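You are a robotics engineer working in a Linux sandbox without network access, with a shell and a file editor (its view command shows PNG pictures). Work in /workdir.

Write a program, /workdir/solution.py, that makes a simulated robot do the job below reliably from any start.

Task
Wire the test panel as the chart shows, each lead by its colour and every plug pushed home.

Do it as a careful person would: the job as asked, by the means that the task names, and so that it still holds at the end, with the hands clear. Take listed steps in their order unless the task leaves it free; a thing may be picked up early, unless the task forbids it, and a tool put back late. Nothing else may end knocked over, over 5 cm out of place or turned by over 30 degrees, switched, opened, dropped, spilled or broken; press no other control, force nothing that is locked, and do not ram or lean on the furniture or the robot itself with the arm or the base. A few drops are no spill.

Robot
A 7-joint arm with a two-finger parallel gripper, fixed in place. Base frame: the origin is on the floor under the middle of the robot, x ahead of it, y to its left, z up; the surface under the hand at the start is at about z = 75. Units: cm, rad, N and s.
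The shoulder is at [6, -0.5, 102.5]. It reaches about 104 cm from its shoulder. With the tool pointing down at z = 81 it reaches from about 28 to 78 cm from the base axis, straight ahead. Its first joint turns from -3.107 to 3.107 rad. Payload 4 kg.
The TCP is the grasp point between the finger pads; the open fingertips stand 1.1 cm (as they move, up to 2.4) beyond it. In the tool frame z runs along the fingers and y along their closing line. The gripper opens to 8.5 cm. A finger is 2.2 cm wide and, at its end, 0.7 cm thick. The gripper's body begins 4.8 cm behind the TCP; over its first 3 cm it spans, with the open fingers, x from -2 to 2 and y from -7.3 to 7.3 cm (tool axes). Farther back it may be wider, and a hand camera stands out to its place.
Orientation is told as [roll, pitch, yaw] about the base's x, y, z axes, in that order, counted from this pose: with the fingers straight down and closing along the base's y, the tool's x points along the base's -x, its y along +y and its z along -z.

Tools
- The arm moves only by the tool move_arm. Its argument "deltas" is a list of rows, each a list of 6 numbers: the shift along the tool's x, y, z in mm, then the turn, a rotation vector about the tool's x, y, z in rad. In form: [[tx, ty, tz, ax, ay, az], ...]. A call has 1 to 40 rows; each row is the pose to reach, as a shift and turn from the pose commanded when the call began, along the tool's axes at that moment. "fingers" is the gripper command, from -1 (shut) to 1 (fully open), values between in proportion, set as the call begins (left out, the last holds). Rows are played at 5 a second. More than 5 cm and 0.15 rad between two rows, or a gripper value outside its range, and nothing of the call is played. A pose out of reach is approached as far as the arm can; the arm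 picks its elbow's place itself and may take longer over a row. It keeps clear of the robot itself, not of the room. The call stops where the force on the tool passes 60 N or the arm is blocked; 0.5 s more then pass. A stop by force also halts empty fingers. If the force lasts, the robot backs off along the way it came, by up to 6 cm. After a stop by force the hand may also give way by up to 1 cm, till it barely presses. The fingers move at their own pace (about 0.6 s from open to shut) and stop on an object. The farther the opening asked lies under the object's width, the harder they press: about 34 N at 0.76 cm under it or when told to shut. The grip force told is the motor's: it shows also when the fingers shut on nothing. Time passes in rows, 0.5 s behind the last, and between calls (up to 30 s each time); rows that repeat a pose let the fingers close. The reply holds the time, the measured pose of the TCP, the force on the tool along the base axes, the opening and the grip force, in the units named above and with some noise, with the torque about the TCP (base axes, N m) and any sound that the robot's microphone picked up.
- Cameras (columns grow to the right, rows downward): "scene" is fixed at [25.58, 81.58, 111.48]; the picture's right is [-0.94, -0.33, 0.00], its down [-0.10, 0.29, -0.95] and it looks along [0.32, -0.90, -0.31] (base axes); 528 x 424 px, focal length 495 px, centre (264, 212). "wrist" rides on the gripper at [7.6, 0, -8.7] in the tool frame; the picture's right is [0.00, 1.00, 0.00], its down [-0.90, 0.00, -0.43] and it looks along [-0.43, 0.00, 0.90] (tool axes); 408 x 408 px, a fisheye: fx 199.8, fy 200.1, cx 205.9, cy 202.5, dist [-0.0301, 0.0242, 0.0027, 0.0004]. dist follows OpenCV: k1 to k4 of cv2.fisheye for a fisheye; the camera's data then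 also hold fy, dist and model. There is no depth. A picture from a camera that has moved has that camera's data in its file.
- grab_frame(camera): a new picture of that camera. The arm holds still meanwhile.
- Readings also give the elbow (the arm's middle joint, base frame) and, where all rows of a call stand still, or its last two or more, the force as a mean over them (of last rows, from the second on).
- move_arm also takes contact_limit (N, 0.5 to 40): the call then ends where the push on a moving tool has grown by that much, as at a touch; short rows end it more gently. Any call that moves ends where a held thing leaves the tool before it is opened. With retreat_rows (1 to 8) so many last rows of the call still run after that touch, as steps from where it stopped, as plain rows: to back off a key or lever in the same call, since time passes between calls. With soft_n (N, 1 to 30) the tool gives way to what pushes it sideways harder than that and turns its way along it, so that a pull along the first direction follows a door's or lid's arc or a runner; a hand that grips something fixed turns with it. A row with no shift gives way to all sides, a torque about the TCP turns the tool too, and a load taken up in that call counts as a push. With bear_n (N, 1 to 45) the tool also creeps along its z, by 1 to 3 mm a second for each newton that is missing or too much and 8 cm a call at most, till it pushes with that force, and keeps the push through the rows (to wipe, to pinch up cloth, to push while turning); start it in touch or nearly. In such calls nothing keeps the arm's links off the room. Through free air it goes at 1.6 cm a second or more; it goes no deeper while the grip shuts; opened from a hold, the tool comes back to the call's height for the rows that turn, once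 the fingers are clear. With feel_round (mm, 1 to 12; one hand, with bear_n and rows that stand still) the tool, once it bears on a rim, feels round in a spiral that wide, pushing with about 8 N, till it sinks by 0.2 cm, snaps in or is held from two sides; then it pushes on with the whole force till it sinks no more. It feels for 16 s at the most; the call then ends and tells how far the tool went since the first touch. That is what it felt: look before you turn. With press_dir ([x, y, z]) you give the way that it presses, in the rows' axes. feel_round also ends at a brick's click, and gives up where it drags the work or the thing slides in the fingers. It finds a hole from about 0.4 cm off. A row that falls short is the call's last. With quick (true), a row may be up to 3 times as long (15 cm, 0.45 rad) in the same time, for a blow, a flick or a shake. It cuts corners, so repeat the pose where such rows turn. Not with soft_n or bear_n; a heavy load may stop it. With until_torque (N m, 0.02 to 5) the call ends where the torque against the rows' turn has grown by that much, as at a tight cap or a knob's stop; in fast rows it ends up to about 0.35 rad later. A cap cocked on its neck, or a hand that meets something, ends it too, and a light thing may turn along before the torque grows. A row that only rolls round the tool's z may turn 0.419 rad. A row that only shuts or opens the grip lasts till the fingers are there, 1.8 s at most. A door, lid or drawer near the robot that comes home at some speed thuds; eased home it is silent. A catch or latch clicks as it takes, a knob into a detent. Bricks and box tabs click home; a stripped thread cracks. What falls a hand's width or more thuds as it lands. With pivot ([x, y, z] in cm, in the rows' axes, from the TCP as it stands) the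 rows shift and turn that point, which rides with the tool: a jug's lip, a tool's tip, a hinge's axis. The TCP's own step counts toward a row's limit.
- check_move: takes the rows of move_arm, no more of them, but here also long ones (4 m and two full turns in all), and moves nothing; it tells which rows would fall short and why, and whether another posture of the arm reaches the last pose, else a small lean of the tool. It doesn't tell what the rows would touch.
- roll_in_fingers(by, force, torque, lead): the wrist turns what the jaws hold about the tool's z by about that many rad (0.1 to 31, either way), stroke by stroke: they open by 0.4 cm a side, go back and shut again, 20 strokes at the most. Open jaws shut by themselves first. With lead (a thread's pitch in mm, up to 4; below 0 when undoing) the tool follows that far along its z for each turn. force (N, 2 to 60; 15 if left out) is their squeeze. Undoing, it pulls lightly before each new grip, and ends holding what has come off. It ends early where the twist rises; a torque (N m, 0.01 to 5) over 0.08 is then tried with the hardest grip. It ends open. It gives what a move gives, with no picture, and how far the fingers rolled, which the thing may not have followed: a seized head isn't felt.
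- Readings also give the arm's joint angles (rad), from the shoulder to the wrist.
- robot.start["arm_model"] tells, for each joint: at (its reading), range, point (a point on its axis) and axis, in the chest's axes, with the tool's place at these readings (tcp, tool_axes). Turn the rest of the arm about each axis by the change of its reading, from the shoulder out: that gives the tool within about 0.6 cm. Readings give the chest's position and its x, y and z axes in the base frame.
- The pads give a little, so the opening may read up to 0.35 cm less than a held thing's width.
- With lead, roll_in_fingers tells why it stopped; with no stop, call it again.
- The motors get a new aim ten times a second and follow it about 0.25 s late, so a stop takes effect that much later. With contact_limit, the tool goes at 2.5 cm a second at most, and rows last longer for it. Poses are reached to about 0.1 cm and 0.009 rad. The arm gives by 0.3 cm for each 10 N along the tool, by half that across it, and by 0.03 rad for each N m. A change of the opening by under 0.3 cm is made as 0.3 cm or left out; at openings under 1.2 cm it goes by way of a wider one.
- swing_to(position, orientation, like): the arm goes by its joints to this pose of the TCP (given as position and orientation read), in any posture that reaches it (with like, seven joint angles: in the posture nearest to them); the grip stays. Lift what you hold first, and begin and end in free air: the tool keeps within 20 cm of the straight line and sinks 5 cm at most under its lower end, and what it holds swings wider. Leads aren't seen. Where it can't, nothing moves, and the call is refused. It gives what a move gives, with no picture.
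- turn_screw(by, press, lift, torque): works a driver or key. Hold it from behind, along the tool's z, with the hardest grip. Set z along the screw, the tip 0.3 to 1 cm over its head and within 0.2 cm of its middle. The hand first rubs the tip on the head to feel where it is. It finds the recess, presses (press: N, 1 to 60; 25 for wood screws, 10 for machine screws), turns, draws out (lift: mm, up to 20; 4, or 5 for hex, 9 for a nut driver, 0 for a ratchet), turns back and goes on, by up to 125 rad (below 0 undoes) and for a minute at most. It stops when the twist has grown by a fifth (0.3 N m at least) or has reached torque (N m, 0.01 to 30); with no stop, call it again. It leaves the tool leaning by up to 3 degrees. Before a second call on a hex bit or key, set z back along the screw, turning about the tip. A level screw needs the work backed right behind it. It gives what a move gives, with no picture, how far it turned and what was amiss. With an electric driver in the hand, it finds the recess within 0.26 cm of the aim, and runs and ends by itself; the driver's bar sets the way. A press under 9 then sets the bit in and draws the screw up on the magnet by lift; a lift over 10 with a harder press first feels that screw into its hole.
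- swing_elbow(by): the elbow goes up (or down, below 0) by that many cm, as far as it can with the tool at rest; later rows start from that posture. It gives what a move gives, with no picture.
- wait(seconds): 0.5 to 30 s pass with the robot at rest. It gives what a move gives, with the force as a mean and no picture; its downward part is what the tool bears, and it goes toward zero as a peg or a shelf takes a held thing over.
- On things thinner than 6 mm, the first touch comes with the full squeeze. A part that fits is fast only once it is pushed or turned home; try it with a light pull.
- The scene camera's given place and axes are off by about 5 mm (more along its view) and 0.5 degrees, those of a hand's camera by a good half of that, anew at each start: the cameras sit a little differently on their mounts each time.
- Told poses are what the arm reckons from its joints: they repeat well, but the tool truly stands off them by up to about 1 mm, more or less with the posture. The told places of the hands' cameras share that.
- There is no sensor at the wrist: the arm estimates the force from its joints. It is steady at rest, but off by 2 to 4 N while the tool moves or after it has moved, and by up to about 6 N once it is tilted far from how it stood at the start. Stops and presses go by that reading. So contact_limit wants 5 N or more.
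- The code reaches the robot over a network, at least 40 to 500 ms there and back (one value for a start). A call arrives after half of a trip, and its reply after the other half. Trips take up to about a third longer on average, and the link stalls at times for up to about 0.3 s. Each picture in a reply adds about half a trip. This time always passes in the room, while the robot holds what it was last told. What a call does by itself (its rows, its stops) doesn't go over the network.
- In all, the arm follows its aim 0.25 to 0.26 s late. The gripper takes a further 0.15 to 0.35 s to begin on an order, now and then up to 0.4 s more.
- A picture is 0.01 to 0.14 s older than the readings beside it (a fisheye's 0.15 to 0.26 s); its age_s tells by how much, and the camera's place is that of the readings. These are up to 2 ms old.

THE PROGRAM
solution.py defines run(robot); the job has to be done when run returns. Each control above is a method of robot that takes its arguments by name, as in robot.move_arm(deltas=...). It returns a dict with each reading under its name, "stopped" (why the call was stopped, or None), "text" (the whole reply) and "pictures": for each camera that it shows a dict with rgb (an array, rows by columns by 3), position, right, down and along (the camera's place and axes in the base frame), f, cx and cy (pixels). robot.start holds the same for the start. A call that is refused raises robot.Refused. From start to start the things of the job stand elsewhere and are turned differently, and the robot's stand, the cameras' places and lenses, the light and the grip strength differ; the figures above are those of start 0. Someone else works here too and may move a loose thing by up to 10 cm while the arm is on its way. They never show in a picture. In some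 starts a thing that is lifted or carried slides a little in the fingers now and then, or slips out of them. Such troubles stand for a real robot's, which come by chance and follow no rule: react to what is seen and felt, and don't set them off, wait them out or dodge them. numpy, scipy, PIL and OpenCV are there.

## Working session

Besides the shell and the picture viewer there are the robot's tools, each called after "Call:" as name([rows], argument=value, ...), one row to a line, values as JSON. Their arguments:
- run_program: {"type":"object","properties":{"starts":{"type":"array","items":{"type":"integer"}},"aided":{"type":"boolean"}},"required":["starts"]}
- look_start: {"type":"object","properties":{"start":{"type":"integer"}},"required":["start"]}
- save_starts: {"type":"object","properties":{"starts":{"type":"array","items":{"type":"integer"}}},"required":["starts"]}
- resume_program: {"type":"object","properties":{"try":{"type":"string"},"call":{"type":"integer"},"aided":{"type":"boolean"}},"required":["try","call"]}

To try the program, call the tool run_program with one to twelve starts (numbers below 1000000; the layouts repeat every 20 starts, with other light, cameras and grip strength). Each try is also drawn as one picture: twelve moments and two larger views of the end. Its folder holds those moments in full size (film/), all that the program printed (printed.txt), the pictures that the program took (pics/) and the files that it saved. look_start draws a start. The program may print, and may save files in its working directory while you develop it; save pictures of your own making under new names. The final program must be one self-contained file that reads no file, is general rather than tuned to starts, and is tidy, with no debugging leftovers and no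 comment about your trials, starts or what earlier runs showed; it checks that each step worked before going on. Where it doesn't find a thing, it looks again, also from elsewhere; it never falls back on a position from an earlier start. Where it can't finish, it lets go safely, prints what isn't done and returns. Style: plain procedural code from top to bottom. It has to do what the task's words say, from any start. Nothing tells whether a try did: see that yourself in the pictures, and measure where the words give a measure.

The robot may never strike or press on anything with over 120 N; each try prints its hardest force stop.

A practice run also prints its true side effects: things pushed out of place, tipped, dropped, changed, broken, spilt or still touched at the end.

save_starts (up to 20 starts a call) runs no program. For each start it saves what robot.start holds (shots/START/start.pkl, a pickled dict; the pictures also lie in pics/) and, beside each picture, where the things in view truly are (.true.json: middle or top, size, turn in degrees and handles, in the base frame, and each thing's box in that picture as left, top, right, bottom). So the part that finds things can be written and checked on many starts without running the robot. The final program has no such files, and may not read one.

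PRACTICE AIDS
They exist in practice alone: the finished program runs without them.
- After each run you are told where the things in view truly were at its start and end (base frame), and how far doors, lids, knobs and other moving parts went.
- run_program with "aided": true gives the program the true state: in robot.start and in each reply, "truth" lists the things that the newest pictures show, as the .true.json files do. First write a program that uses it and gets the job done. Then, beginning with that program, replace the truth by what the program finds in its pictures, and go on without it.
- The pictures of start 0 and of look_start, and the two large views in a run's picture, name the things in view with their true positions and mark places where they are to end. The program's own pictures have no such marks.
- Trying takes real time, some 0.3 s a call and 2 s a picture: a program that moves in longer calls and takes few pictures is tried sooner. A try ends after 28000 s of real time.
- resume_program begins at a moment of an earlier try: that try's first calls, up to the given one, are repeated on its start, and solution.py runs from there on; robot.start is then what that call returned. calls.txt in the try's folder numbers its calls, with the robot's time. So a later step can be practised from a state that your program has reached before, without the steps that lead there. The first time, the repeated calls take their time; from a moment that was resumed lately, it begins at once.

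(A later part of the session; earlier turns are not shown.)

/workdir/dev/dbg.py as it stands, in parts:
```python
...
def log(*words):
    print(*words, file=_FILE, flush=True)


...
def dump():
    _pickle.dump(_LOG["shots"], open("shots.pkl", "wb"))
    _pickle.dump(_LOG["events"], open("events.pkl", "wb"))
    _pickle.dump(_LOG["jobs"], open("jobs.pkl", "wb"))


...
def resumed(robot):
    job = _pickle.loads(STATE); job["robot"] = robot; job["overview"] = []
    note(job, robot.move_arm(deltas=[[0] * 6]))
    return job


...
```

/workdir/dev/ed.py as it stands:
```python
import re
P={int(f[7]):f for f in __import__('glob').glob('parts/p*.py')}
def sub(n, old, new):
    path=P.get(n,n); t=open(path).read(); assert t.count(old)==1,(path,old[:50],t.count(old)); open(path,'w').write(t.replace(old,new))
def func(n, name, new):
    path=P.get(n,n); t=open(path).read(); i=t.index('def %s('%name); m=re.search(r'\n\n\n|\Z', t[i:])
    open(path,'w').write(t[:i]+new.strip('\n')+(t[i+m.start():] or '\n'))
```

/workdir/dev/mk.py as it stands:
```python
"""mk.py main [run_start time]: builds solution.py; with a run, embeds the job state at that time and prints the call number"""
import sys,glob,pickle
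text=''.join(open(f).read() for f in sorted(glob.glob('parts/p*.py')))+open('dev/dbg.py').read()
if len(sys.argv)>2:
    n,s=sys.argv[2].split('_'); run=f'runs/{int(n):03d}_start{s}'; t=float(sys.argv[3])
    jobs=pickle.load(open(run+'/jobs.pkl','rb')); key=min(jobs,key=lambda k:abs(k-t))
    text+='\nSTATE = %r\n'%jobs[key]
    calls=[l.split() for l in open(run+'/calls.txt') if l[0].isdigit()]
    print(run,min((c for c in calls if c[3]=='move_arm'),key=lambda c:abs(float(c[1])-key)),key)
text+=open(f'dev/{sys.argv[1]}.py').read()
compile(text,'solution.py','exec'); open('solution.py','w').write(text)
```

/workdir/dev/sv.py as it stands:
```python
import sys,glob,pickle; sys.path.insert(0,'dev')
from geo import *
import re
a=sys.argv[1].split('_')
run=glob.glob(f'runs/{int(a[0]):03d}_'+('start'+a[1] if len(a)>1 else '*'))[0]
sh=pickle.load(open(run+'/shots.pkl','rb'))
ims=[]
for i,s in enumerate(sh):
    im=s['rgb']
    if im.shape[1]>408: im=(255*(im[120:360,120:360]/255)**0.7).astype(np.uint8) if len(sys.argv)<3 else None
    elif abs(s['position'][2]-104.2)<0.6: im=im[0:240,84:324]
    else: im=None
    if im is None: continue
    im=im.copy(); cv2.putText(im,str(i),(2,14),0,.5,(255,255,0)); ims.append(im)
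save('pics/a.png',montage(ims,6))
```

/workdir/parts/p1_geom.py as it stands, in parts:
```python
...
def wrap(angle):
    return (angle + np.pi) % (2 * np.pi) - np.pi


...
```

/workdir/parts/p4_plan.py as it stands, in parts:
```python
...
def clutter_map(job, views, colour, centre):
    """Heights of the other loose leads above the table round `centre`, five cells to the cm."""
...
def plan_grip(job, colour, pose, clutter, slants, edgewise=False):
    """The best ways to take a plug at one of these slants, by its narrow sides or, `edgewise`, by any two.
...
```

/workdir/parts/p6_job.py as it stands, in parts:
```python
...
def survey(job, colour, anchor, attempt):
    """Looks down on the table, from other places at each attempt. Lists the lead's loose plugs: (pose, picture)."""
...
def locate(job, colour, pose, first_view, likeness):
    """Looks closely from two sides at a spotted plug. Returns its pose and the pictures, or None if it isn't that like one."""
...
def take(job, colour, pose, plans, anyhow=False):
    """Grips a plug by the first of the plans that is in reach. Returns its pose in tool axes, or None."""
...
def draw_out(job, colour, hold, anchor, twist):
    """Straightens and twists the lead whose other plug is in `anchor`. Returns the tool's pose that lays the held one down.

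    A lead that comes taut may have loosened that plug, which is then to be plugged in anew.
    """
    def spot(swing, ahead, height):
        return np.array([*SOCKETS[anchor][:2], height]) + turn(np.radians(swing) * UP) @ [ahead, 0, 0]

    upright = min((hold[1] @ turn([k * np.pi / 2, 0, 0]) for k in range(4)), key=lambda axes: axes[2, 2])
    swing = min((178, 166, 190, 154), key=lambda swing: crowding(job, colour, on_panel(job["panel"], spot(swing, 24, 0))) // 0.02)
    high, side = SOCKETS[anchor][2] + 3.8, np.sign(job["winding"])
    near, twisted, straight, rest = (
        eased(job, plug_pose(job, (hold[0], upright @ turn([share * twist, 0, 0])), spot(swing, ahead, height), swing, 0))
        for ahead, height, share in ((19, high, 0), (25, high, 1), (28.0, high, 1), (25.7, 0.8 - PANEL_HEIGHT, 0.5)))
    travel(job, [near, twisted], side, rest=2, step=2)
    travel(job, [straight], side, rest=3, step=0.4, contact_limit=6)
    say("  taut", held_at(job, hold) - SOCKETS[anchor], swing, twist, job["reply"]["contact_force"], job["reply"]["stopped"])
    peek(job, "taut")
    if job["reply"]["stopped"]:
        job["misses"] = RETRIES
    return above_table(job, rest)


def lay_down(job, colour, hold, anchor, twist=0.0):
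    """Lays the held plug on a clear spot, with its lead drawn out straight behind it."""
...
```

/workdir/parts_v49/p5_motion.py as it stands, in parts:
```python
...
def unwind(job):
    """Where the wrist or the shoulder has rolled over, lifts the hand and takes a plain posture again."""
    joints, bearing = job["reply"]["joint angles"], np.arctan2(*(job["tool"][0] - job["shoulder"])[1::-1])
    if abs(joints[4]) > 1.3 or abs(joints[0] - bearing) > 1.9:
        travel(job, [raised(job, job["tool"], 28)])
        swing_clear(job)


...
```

```bash
cd /workdir; for s in 301 306; do grep -a -B2 "===== white 2 \|===== blue 2 " runs/064_start$s/log.txt | cut -c1-40 | head -7; done; python3 - <<'EOF'
import sys; sys.path.insert(0,'dev')
from ed import *
sub(6,'(28.0, high, 1)','(FAR, high, 1)')
sub(6,'rest=3, step=0.4, contact_limit=6','rest=3, step=0.2, contact_limit=6')
EOF
cat > dev/m_s.py <<'EOF'


def check_hold(job, colour, hold):
    pass


def run(robot):
    global FAR
    job = resumed(robot)
    colour = job["colour"]
    anchor = job["leads"][colour][0]
    try:
        for FAR in (28.6, 29.0, 29.5, None):
            unwind(job)
            pose, view = survey(job, colour, anchor, 0)[0]
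            found = locate(job, colour, pose, view, 0.6)
            if not FAR or not found:
                break
            pose, clutter = found[0], clutter_map(job, found[1], colour, found[0][0])
            roll = wrap(2 * np.arctan2(pose[1][2, 1], pose[1][2, 2])) / 2
            if abs(roll) < 0.5:
                break
            hold = take(job, colour, pose, plan_grip(job, colour, pose, clutter, (25, 12, 0), True), True)
            if hold:
                lay_down(job, colour, hold, anchor, np.clip(roll, -0.9, 0.9))
    except Exception:
        log(traceback.format_exc()); print("CRASH")
    dump()
EOF
```

```text
   t189.6 [-20.69  10.2    8.6 ] [-0.01 
>> [scene 18] laid down t190 [-19.6  10.
>> ===== white 2 ['USB']
--
   t904.2 [-25.34   5.73   8.83] [-0.26 
>> [scene 80] laid down t904 [-2.1  4.6 
>> ===== blue 2 ['M1']
   t152.2 [-21.53   5.24   8.68] [-0.   
>> [scene 18] laid down t152 [-21.1   5.
>> ===== white 2 ['USB']
--
   t549.1 [-25.38   5.32   8.58] [-0.01 
>> [scene 55] laid down t549 [-24.2   5.
>> ===== blue 2 ['M1']
```

```bash
cd /workdir && python3 dev/mk.py m_s 64_306 549.1;  python3 dev/mk.py m_s 64_301 189.6
```

```text
runs/064_start306 ['255', '549.1', 's', 'move_arm'] 549.1
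runs/064_start301 ['78', '189.6', 's', 'move_arm'] 189.6
```

Call:
resume_program(try="064_start301", call=78, aided=true)

```text
start 301: the program ran to its end; ended at 319 s after 61 calls; force stops 0; side effects: none; picture: runs/065_start301/film.png
truly, at the start (base frame, cm): blue lead middle [43.1, 6.0, 75.4]; blue plug middle [48.4, 19.8, 75.6], turned -21.0 degrees; blue plug middle [37.5, -7.8, 75.6], turned -25.0 degrees; yellow lead middle [52.9, 35.2, 75.4]; yellow plug middle [47.7, 49.2, 75.6], turned 20.0 degrees; yellow plug middle [57.9, 21.3, 75.6], turned 20.0 degrees; white lead middle [61.8, 8.7, 75.3]; white plug middle [62.6, 23.3, 75.4], turned -3.0 degrees; white plug middle [61.2, -5.9, 75.4], turned -3.0 degrees; red lead middle [51.8, 26.6, 75.3]; red plug middle [53.4, 41.2, 75.5], turned -6.0 degrees; red plug middle [50.1, 12.0, 75.5], turned -9.0 degrees
truly, at the end (base frame, cm): blue lead middle [43.1, 6.0, 75.4]; blue plug middle [48.4, 19.8, 75.6], turned -21.0 degrees; blue plug middle [37.5, -7.8, 75.6], turned -25.0 degrees; yellow lead middle [53.4, 35.4, 75.4]; yellow plug middle [47.8, 49.2, 75.6], turned 20.0 degrees; yellow plug middle [58.2, 21.3, 75.6], turned 12.0 degrees; white lead middle [63.9, 22.9, 80.5]; white plug middle [51.3, 27.1, 75.8], turned 80.0 degrees; white plug middle [73.4, 21.4, 80.9], turned -90.0 degrees; red lead middle [51.9, 26.1, 75.3]; red plug middle [53.5, 40.7, 75.5], turned -6.0 degrees; red plug middle [50.1, 11.5, 75.5], turned -7.0 degrees; output flange middle [57.3, 64.3, 77.6], turned -80.0 degrees; wiring chart middle [94.3, 17.7, 88.3], turned -89.0 degrees; hub cap middle [73.3, 61.3, 75.8], turned 90.0 degrees
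```

```bash
cd /workdir; grep -a ">>" runs/065_start301/log.txt | grep -av "shot\|spotted\|confirm\|gripped\|plan" | cut -c1-130; python3 dev/sv.py 65_301
```

```text
>>   faces [-19.5  10.2  -3.4] rpy [ 91.  15. 158.] err(d,w,n) [-0.11 -0.04 -0.03] yaw 4.5 tilt -2.2 [(4.9, 28, 0.7), (4.6, 87, 0.
>>   taut [-27.36   7.17   3.03] 166 -0.9 [2.7, 0.2, -1.3] None
>> [scene 4] taut t236 [-24.   11.5   3.2] y89 t82; [1.7 4.6 1.4] y88 t8;
>>   lay down [-20.43  10.94  -0.98] 0.87
>> [scene 5] laid down t244 [-20.2   9.5  -3.4] y-44 t79; [1.8 4.6 1.4] y89 t5;
>>   faces [-20.2   9.4  -3.4] rpy [ 94.  14. 160.] err(d,w,n) [-0.05 -0.01 -0.03] yaw 7.7 tilt -2.6 [(7.7, 6, 0.71), (5.6, 75, 0.
>>   taut [-27.66   7.29   3.07] 166 -0.9 [3.8, -1.4, -1.1] None
>> [scene 10] taut t289 [-24.4  11.6   3.2] y88 t83; [1.7 4.7 1.4] y88 t10;
>>   lay down [-20.55  10.98  -0.98] 0.87
>> [scene 11] laid down t297 [-20.2  10.5  -3.7] y80 t81; [1.8 4.7 1.4] y89 t5;
>>   faces [-20.3  10.5  -3.6] rpy [-13.  13. 168.] err(d,w,n) [0.01 0.01 0.11] yaw 1.4 tilt -3.1 [(2.2, -12, 0.93), (4.4, 29, 0.8
```

View /workdir/pics/a.png

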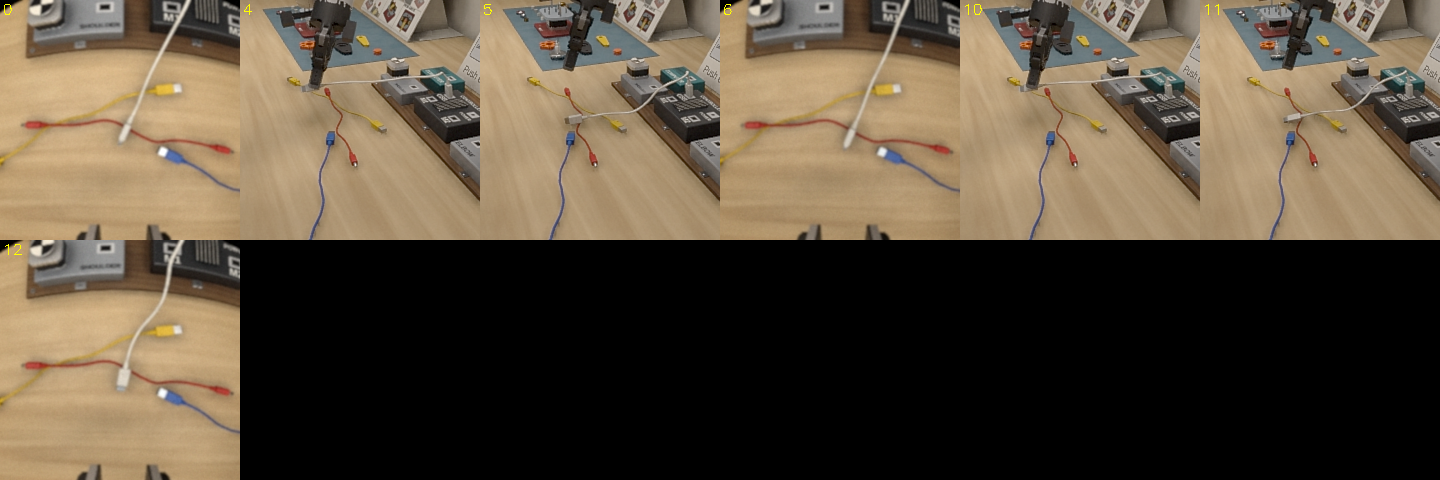

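```bash
cd /workdir && sed -i 's/(25.7, 0.8 - PANEL_HEIGHT, 0.5)/(BACK, 0.8 - PANEL_HEIGHT, REST)/' parts/p6_job.py && python3 - <<'EOF'
t=open('dev/m_s.py').read()
t=t.replace('global FAR','global FAR, BACK, REST').replace('for FAR in (28.6, 29.0, 29.5, None):','for FAR, BACK, REST, twist in SERIES + [(None,) * 4]:').replace('np.clip(roll, -0.9, 0.9)','twist')
t+='\n\nSERIES = [(28.6, 25.7, 0.5, 0.9), (29.0, 25.7, 0.5, 0.9), (29.4, 25.7, 0.5, 0.9)]\n'
open('dev/m_s.py','w').write(t)
EOF
python3 dev/mk.py m_s 64_306 549.1; grep -a "taut \[" runs/064_start306/log.txt | cut -c1-90 | sed -n 3,7p
```

```text
runs/064_start306 ['255', '549.1', 's', 'move_arm'] 549.1
>>   taut [-27.93   0.98   3.85] 178 -0.01 [-1.6, -0.7, -0.4] None
>>   taut [-27.72   1.14   3.25] 178 -0.9 [-1.7, -2.4, 0.9] None
>>   taut [-27.65   1.17   3.19] 178 -0.9 [-0.5, -2.0, 0.2] None
>>   taut [-27.73   1.17   3.24] 178 -0.9 [-1.2, -0.7, -1.1] None
>>   taut [-27.75   1.2    3.18] 178 -0.9 [-0.6, -1.5, 0.0] None
```

Call:
resume_program(try="064_start306", call=255, aided=true)

```text
start 306: the program ran to its end; ended at 623 s after 36 calls; force stops 0; side effects: none; picture: runs/066_start306/film.png
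truly, at the start (base frame, cm): blue lead middle [15.7, -37.0, 75.4]; blue plug middle [29.3, -31.1, 75.6], turned -66.0 degrees; blue plug middle [2.2, -43.2, 75.6], turned -66.0 degrees; yellow lead middle [40.7, -45.9, 75.4]; yellow plug middle [55.5, -45.6, 75.6], turned -89.0 degrees; yellow plug middle [25.9, -46.1, 75.6], turned -89.0 degrees; white lead middle [2.7, -50.8, 75.3]; white plug middle [17.3, -52.4, 75.4], turned -96.0 degrees; white plug middle [-11.9, -49.4, 75.4], turned -96.0 degrees; red lead middle [37.4, -40.7, 75.3]; red plug middle [52.1, -41.0, 75.5], turned -91.0 degrees; red plug middle [22.8, -40.3, 75.5], turned -91.0 degrees
truly, at the end (base frame, cm): blue lead middle [32.1, -49.8, 80.4]; blue plug middle [31.7, -36.3, 75.7], turned 3.0 degrees; blue plug middle [31.3, -59.5, 80.7], turned -180.0 degrees; yellow lead middle [40.7, -46.8, 75.4]; yellow plug middle [55.5, -45.6, 75.6], turned -89.0 degrees; yellow plug middle [26.2, -49.8, 75.6], turned -75.0 degrees; white lead middle [36.2, -65.8, 86.2]; white plug middle [40.7, -69.1, 80.2], turned -180.0 degrees; white plug middle [31.1, -63.5, 80.9], turned 179.0 degrees; red lead middle [16.1, -67.4, 87.1]; red plug middle [22.3, -63.6, 80.9], turned 180.0 degrees; wiring chart middle [30.5, -84.4, 88.3], turned 178.0 degrees
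```

```bash
cd /workdir; grep -a ">>" runs/066_start306/log.txt | grep -av "shot\|spotted\|confirm\|gripped\|plan\|lay down" | cut -c1-110; python3 dev/sv.py 66_306
```

```text
>>   faces [-24.2   5.8  -3.8] rpy [  91.    1. -173.] err(d,w,n) [ 0.01 -0.07 -0.1 ] yaw -50.7 tilt -0.5 [(4.
>>   taut [-28.51   0.98   3.81] 178 0.9 [1.0, -1.6, -0.6] None
>> [scene 4] taut t594 [-29.3   5.4   3.9] y89 t90; [-2.2  4.6  1.3] y-89 t5;
>> [scene 5] laid down t601 [-25.3   5.   -3.7] y-86 t87; [-2.1  4.6  1.3] y-89 t2;
>>   faces [-25.2   5.   -3.9] rpy [   1.    3. -177.] err(d,w,n) [-0.09  0.01 -0.16] yaw -0.3 tilt -0.2 [(2.5
```

View /workdir/pics/a.png

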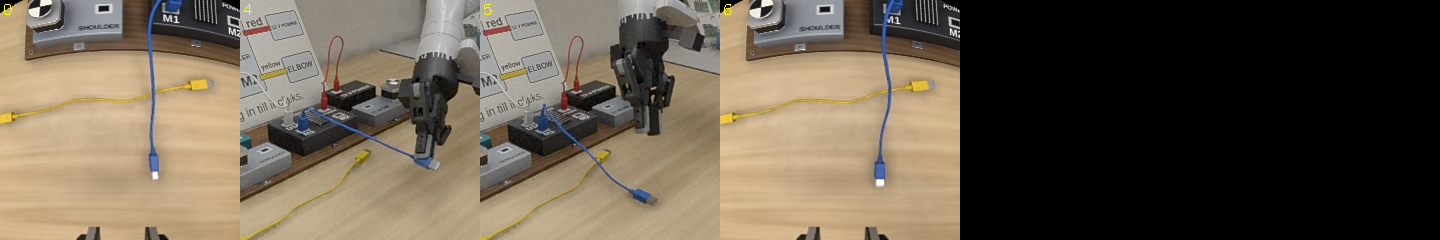

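```bash
cd /workdir && sed -i 's/^SERIES = .*/SERIES = [(28.0, 25.7, 0.5, 0.9), (28.6, 25.7, 0.5, 0.9)]/' dev/m_s.py && python3 dev/mk.py m_s 64_306 549.1
```

```text
runs/064_start306 ['255', '549.1', 's', 'move_arm'] 549.1
```

Call:
resume_program(try="064_start306", call=255, aided=true)

```text
start 306: the program ran to its end; ended at 676 s after 63 calls; force stops 0; side effects: none; picture: runs/067_start306/film.png
truly, at the start (base frame, cm): blue lead middle [15.7, -37.0, 75.4]; blue plug middle [29.3, -31.1, 75.6], turned -66.0 degrees; blue plug middle [2.2, -43.2, 75.6], turned -66.0 degrees; yellow lead middle [40.7, -45.9, 75.4]; yellow plug middle [55.5, -45.6, 75.6], turned -89.0 degrees; yellow plug middle [25.9, -46.1, 75.6], turned -89.0 degrees; white lead middle [2.7, -50.8, 75.3]; white plug middle [17.3, -52.4, 75.4], turned -96.0 degrees; white plug middle [-11.9, -49.4, 75.4], turned -96.0 degrees; red lead middle [37.4, -40.7, 75.3]; red plug middle [52.1, -41.0, 75.5], turned -91.0 degrees; red plug middle [22.8, -40.3, 75.5], turned -91.0 degrees
truly, at the end (base frame, cm): blue lead middle [31.8, -49.6, 80.4]; blue plug middle [31.4, -36.1, 75.7], turned 1.0 degrees; blue plug middle [31.3, -59.5, 80.7], turned -180.0 degrees; yellow lead middle [40.7, -46.8, 75.4]; yellow plug middle [55.5, -45.6, 75.6], turned -89.0 degrees; yellow plug middle [26.2, -49.8, 75.6], turned -75.0 degrees; white lead middle [36.2, -65.8, 86.2]; white plug middle [40.7, -69.1, 80.2], turned -180.0 degrees; white plug middle [31.1, -63.5, 80.9], turned 179.0 degrees; red lead middle [16.1, -67.4, 87.1]; red plug middle [22.3, -63.6, 80.9], turned 180.0 degrees; wiring chart middle [30.5, -84.4, 88.3], turned 178.0 degrees
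```

```bash
cd /workdir && python3 dev/mk.py m_s 64_301 189.6
```

```text
runs/064_start301 ['78', '189.6', 's', 'move_arm'] 189.6
```

Call:
resume_program(try="064_start301", call=78, aided=true)

```text
start 301: the program ran to its end; ended at 319 s after 60 calls; force stops 0; side effects: none; picture: runs/068_start301/film.png
truly, at the start (base frame, cm): blue lead middle [43.1, 6.0, 75.4]; blue plug middle [48.4, 19.8, 75.6], turned -21.0 degrees; blue plug middle [37.5, -7.8, 75.6], turned -25.0 degrees; yellow lead middle [52.9, 35.2, 75.4]; yellow plug middle [47.7, 49.2, 75.6], turned 20.0 degrees; yellow plug middle [57.9, 21.3, 75.6], turned 20.0 degrees; white lead middle [61.8, 8.7, 75.3]; white plug middle [62.6, 23.3, 75.4], turned -3.0 degrees; white plug middle [61.2, -5.9, 75.4], turned -3.0 degrees; red lead middle [51.8, 26.6, 75.3]; red plug middle [53.4, 41.2, 75.5], turned -6.0 degrees; red plug middle [50.1, 12.0, 75.5], turned -9.0 degrees
truly, at the end (base frame, cm): blue lead middle [43.1, 6.0, 75.4]; blue plug middle [48.4, 19.8, 75.6], turned -21.0 degrees; blue plug middle [37.5, -7.8, 75.6], turned -25.0 degrees; yellow lead middle [53.4, 35.4, 75.4]; yellow plug middle [47.8, 49.2, 75.6], turned 20.0 degrees; yellow plug middle [58.2, 21.3, 75.6], turned 12.0 degrees; white lead middle [64.1, 22.4, 80.3]; white plug middle [51.4, 26.9, 76.0], turned 150.0 degrees; white plug middle [73.4, 21.4, 80.9], turned -90.0 degrees; red lead middle [51.9, 26.1, 75.3]; red plug middle [53.5, 40.7, 75.5], turned -6.0 degrees; red plug middle [50.1, 11.5, 75.5], turned -7.0 degrees; wiring chart middle [94.3, 17.7, 88.3], turned -89.0 degrees
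```

```bash
cd /workdir; for r in 067_start306 068_start301; do grep -a ">>" runs/$r/log.txt | grep -av "shot\|spotted\|confirm\|gripped\|plan\|lay down" | sed 's/ err(.*//' | cut -c1-110; done
```

```text
>>   faces [-24.2   5.8  -3.8] rpy [  91.    1. -173.]
>>   taut [-27.94   0.97   3.79] 178 0.9 [1.6, 0.4, -1.7] None
>> [scene 4] taut t594 [-28.8   5.4   3.9] y89 t91; [-2.1  4.6  1.3] y-89 t4;
>> [scene 5] laid down t601 [-24.9   5.8  -3.6] y8 t90; [-2.1  4.6  1.3] y-89 t2;
>>   faces [-24.9   5.7  -3.8] rpy [  90.    1. -178.]
>>   taut [-28.54   1.     3.8 ] 178 0.9 [0.8, -2.8, -1.0] None
>> [scene 10] taut t647 [-29.3   5.5   3.8] y89 t90; [-2.1  4.6  1.3] y-89 t4;
>> [scene 11] laid down t654 [-25.5   4.7  -3.7] y-88 t85; [-2.1  4.6  1.3] y-89 t2;
>>   faces [-25.4   4.6  -3.8] rpy [   1.    5. -179.]
>>   faces [-19.5  10.2  -3.4] rpy [ 90.  15. 159.]
>>   taut [-27.2    6.73   3.79] 166 0.9 [3.0, 0.4, 0.4] None
>> [scene 4] taut t236 [-23.9  10.9   3.8] y77 t91; [1.7 4.6 1.4] y88 t8;
>> [scene 5] laid down t244 [-19.7  10.3  -3.4] y-30 t78; [1.8 4.6 1.4] y89 t5;
>>   faces [-19.7  10.2  -3.4] rpy [ 91.  15. 160.]
>>   taut [-27.67   6.96   3.78] 166 0.9 [3.4, -0.6, 0.5] None
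>> [scene 10] taut t291 [-24.4  11.1   3.9] y78 t92; [1.7 4.7 1.4] y88 t9;
>> [scene 11] laid down t300 [-20.1  10.3  -3.5] y-30 t80; [1.8 4.7 1.4] y89 t6;
>>   faces [-20.   10.1  -3.5] rpy [ 91.  13. 159.]
```

```bash
cd /workdir && ls && wc -l parts/*.py parts_v49/*.py && cp dev/final_v49.py solution.py && diff -r parts parts_v49
```

```text
__pycache__
dev
parts
parts_v20
parts_v22
parts_v25
parts_v33
parts_v36
parts_v45
parts_v46
parts_v47
parts_v48
parts_v49
pics
runs
shots
solution.py
start0
   145 parts/p1_geom.py
   110 parts/p2_panel.py
   219 parts/p3_plugs.py
   166 parts/p4_plan.py
   146 parts/p5_motion.py
   521 parts/p6_job.py
   144 parts_v49/p1_geom.py
   110 parts_v49/p2_panel.py
   219 parts_v49/p3_plugs.py
   165 parts_v49/p4_plan.py
   146 parts_v49/p5_motion.py
   497 parts_v49/p6_job.py
  2588 total
diff -r parts/p1_geom.py parts_v49/p1_geom.py
25d24
< RETRIES = 5  # attempts at a lead's second plug before its first is plugged in anew
diff -r parts/p4_plan.py parts_v49/p4_plan.py
126,128c126,127
< def crowding(job, colour, point):
<     """The mean height of other leads round a point of the table."""
<     return clutter_map(job, job["overview"], colour, point)[1][42:79, 42:79].mean()
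---
> def plan_rest(job, colour, hold, anchor):
>     """The tool's pose that lays the held plug flat on a free spot, and the way that the plug then points.
130,138c129,135
< 
< def above_table(job, tool, lift=0.0):
<     """The pose raised by `lift`, or as much more as keeps the opening hand off the table."""
<     lowest = place_points(tool, gripper_points(3.0))[:, 2].min()
<     return tool[0] + max(lift, job["table"] + 0.3 - lowest) * UP, tool[1]
< 
< 
< def plan_rest(job, colour, hold):
<     """The tool's pose that lays the held plug of a free lead flat on a clear spot, and the way that the plug then points."""
---
>     `anchor` is the socket that holds the lead's other plug, if any.
>     """
>     if anchor:
>         spots = [(SOCKETS[anchor][0] + u, SOCKETS[anchor][1] + v, heading)
>                  for u, v, heading in ((-20, 1, 3.0), (-19, 2.5, 2.85), (-21.5, 2, 2.95), (-18.5, 1, 3.0))]
>     else:
>         spots = [(u, v * side, side * np.pi / 2) for u in (-16, -20, -24, -28) for v in (6, 14, 22) for side in (1, -1)]
140,143c137,140
<     for u, v, side in product((-16, -20, -24, -28), (6, 14, 22), (1, -1)):
<         point = on_panel(job["panel"], [u, v * side, 0.8 - PANEL_HEIGHT])
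<         level = job["panel"]["axes"] @ turn(side * np.pi / 2 * UP)
<         crowd = crowding(job, colour, point - 1.5 * level[:, 0])
---
>     for u, v, heading in spots:
>         point = on_panel(job["panel"], [u, v, 0.8 - PANEL_HEIGHT])
>         level = job["panel"]["axes"] @ turn(heading * UP)
>         crowd = clutter_map(job, job["overview"], colour, point - 1.5 * level[:, 0])[1][42:79, 42:79].mean()
146,147c143,146
<             tool = above_table(job, (at, axes), 0.9 * pitch)
<             fits = room_round(job, place_points(tool, gripper_points(3.0)))[1] > 0.6 and stretch(job, tool) > 38
---
>             points = place_points((at, axes), gripper_points(3.0))
>             lift = max(0.9 * pitch, job["table"] + 0.3 - points[:, 2].min())
>             tool = (at + lift * UP, axes)
>             fits = room_round(job, points + lift * UP)[1] > 0.6 and stretch(job, tool) > 38
149c148
<                 cost = 30 * crowd + tool[0][2] - at[2] + abs(roll) + pitch + 0.3 * np.linalg.norm(turn_between(job["tool"][1], axes))
---
>                 cost = 30 * crowd + lift + abs(roll) + pitch + 0.3 * np.linalg.norm(turn_between(job["tool"][1], axes))
diff -r parts/p6_job.py parts_v49/p6_job.py
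71c71
<             if not anchor or np.linalg.norm(pose[0] - on_panel(job["panel"], SOCKETS[anchor])) < 30:
---
>             if not anchor or np.linalg.norm(pose[0] - on_panel(job["panel"], SOCKETS[anchor])) < 27:
81,82c81,82
< def locate(job, colour, pose, first_view, likeness):
<     """Looks closely from two sides at a spotted plug. Returns its pose and the pictures, or None if it isn't that like one."""
---
> def locate(job, colour, pose, first_view):
>     """Looks closely from two sides at a spotted plug. Returns its pose and the pictures, or None."""
102c102
<     if max(fit[2] for fit in fits) < likeness or not np.isfinite(cost):
---
>     if max(fit[2] for fit in fits) < 0.72 or not np.isfinite(cost):
183,218c183,186
< def draw_out(job, colour, hold, anchor, twist):
<     """Straightens and twists the lead whose other plug is in `anchor`. Returns the tool's pose that lays the held one down.
< 
<     A lead that comes taut may have loosened that plug, which is then to be plugged in anew.
<     """
<     def spot(swing, ahead, height):
<         return np.array([*SOCKETS[anchor][:2], height]) + turn(np.radians(swing) * UP) @ [ahead, 0, 0]
< 
<     upright = min((hold[1] @ turn([k * np.pi / 2, 0, 0]) for k in range(4)), key=lambda axes: axes[2, 2])
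<     swing = min((178, 166, 190, 154), key=lambda swing: crowding(job, colour, on_panel(job["panel"], spot(swing, 24, 0))) // 0.02)
<     high, side = SOCKETS[anchor][2] + 3.8, np.sign(job["winding"])
<     near, twisted, straight, rest = (
<         eased(job, plug_pose(job, (hold[0], upright @ turn([share * twist, 0, 0])), spot(swing, ahead, height), swing, 0))
<         for ahead, height, share in ((19, high, 0), (25, high, 1), (FAR, high, 1), (BACK, 0.8 - PANEL_HEIGHT, REST)))
<     travel(job, [near, twisted], side, rest=2, step=2)
<     travel(job, [straight], side, rest=3, step=0.2, contact_limit=6)
<     say("  taut", held_at(job, hold) - SOCKETS[anchor], swing, twist, job["reply"]["contact_force"], job["reply"]["stopped"])
<     peek(job, "taut")
<     if job["reply"]["stopped"]:
<         job["misses"] = RETRIES
<     return above_table(job, rest)
< 
< 
< def lay_down(job, colour, hold, anchor, twist=0.0):
<     """Lays the held plug on a clear spot, with its lead drawn out straight behind it."""
<     (point, axes), tool = job["tool"], None
<     ahead = job["panel"]["axes"][:, 0] * min(0, -14 - in_panel(job["panel"], point)[0])
<     travel(job, [(point + 4 * UP, axes)])
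<     if job["reply"]["width"] > 0.15 and anchor:
<         travel(job, [(point + 4 * UP + ahead / 2, axes)], step=3)
<         tool = draw_out(job, colour, hold, anchor, twist)
<     elif job["reply"]["width"] > 0.15:
<         tool, forward = plan_rest(job, colour, hold)
<         if tool:
<             travel(job, [(point + 6 * UP + 1.5 * ahead, axes)], step=3)
<             travel(job, hop_to(job, (tool[0] - 22 * forward + 25 * UP, tool[1]), 28), rest=6, step=3)
---
> def lay_down(job, colour, hold, anchor):
>     """Lays the held plug on a free spot, with its lead drawn out straight behind it."""
>     point, axes = job["tool"]
>     tool, forward = plan_rest(job, colour, hold, anchor) if job["reply"]["width"] > 0.15 else (None, None)
219a188,196
>     lift = [(point + 4 * UP, axes)]
>     ahead = job["panel"]["axes"][:, 0] * min(0, -14 - in_panel(job["panel"], point)[0])
>     if not tool:
>         travel(job, lift)
>     elif anchor:
>         travel(job, lift + [(point + 4 * UP + ahead / 2, axes), (tool[0] + 5 * UP, tool[1])], step=3)
>     else:
>         travel(job, lift + [(point + 6 * UP + 1.5 * ahead, axes)], step=3)
>         travel(job, hop_to(job, (tool[0] - 22 * forward + 25 * UP, tool[1]), 28), rest=6, step=3)
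221c198
<         travel(job, [(tool[0] + 2.5 * UP, tool[1])], np.sign(job["winding"]), step=2)
---
>         travel(job, [(tool[0] + 2.5 * UP, tool[1])], step=2)
231c208
<     A plug that lies badly is laid down anew instead; a free lead by each end in turn.
---
>     A free lead whose plugs both lie badly is laid down anew instead, by each end in turn.
242c219
<         found = locate(job, colour, pose, view, 0.67 if anchor else 0.72)
---
>         found = locate(job, colour, pose, view)
248c225
<             if handy and plans and plans[0]["cost"] < (3 + 1.5 * attempt if anchor else 6 + min(attempt, 2)):
---
>             if handy and plans and plans[0]["cost"] < 6 + min(attempt, 2):
251d227
<             awkward.append((pose, clutter))
253c229,231
<                 break
---
>                 job["misses"] += 2
>                 return None
>             awkward.append((pose, clutter))
257,260c235,236
<             roll = wrap(2 * np.arctan2(pose[1][2, 1], pose[1][2, 2])) / 2
<             lay_down(job, colour, hold, anchor, np.clip(roll, -0.9, 0.9))
<             if not anchor:
<                 job["misses"] = -1
---
>             lay_down(job, colour, hold, None)
>             job["misses"] = -1
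469c445
<         anchor = inside[0] if inside and job["misses"] < RETRIES else None
---
>         anchor = inside[0] if inside and job["misses"] < 3 else None
```

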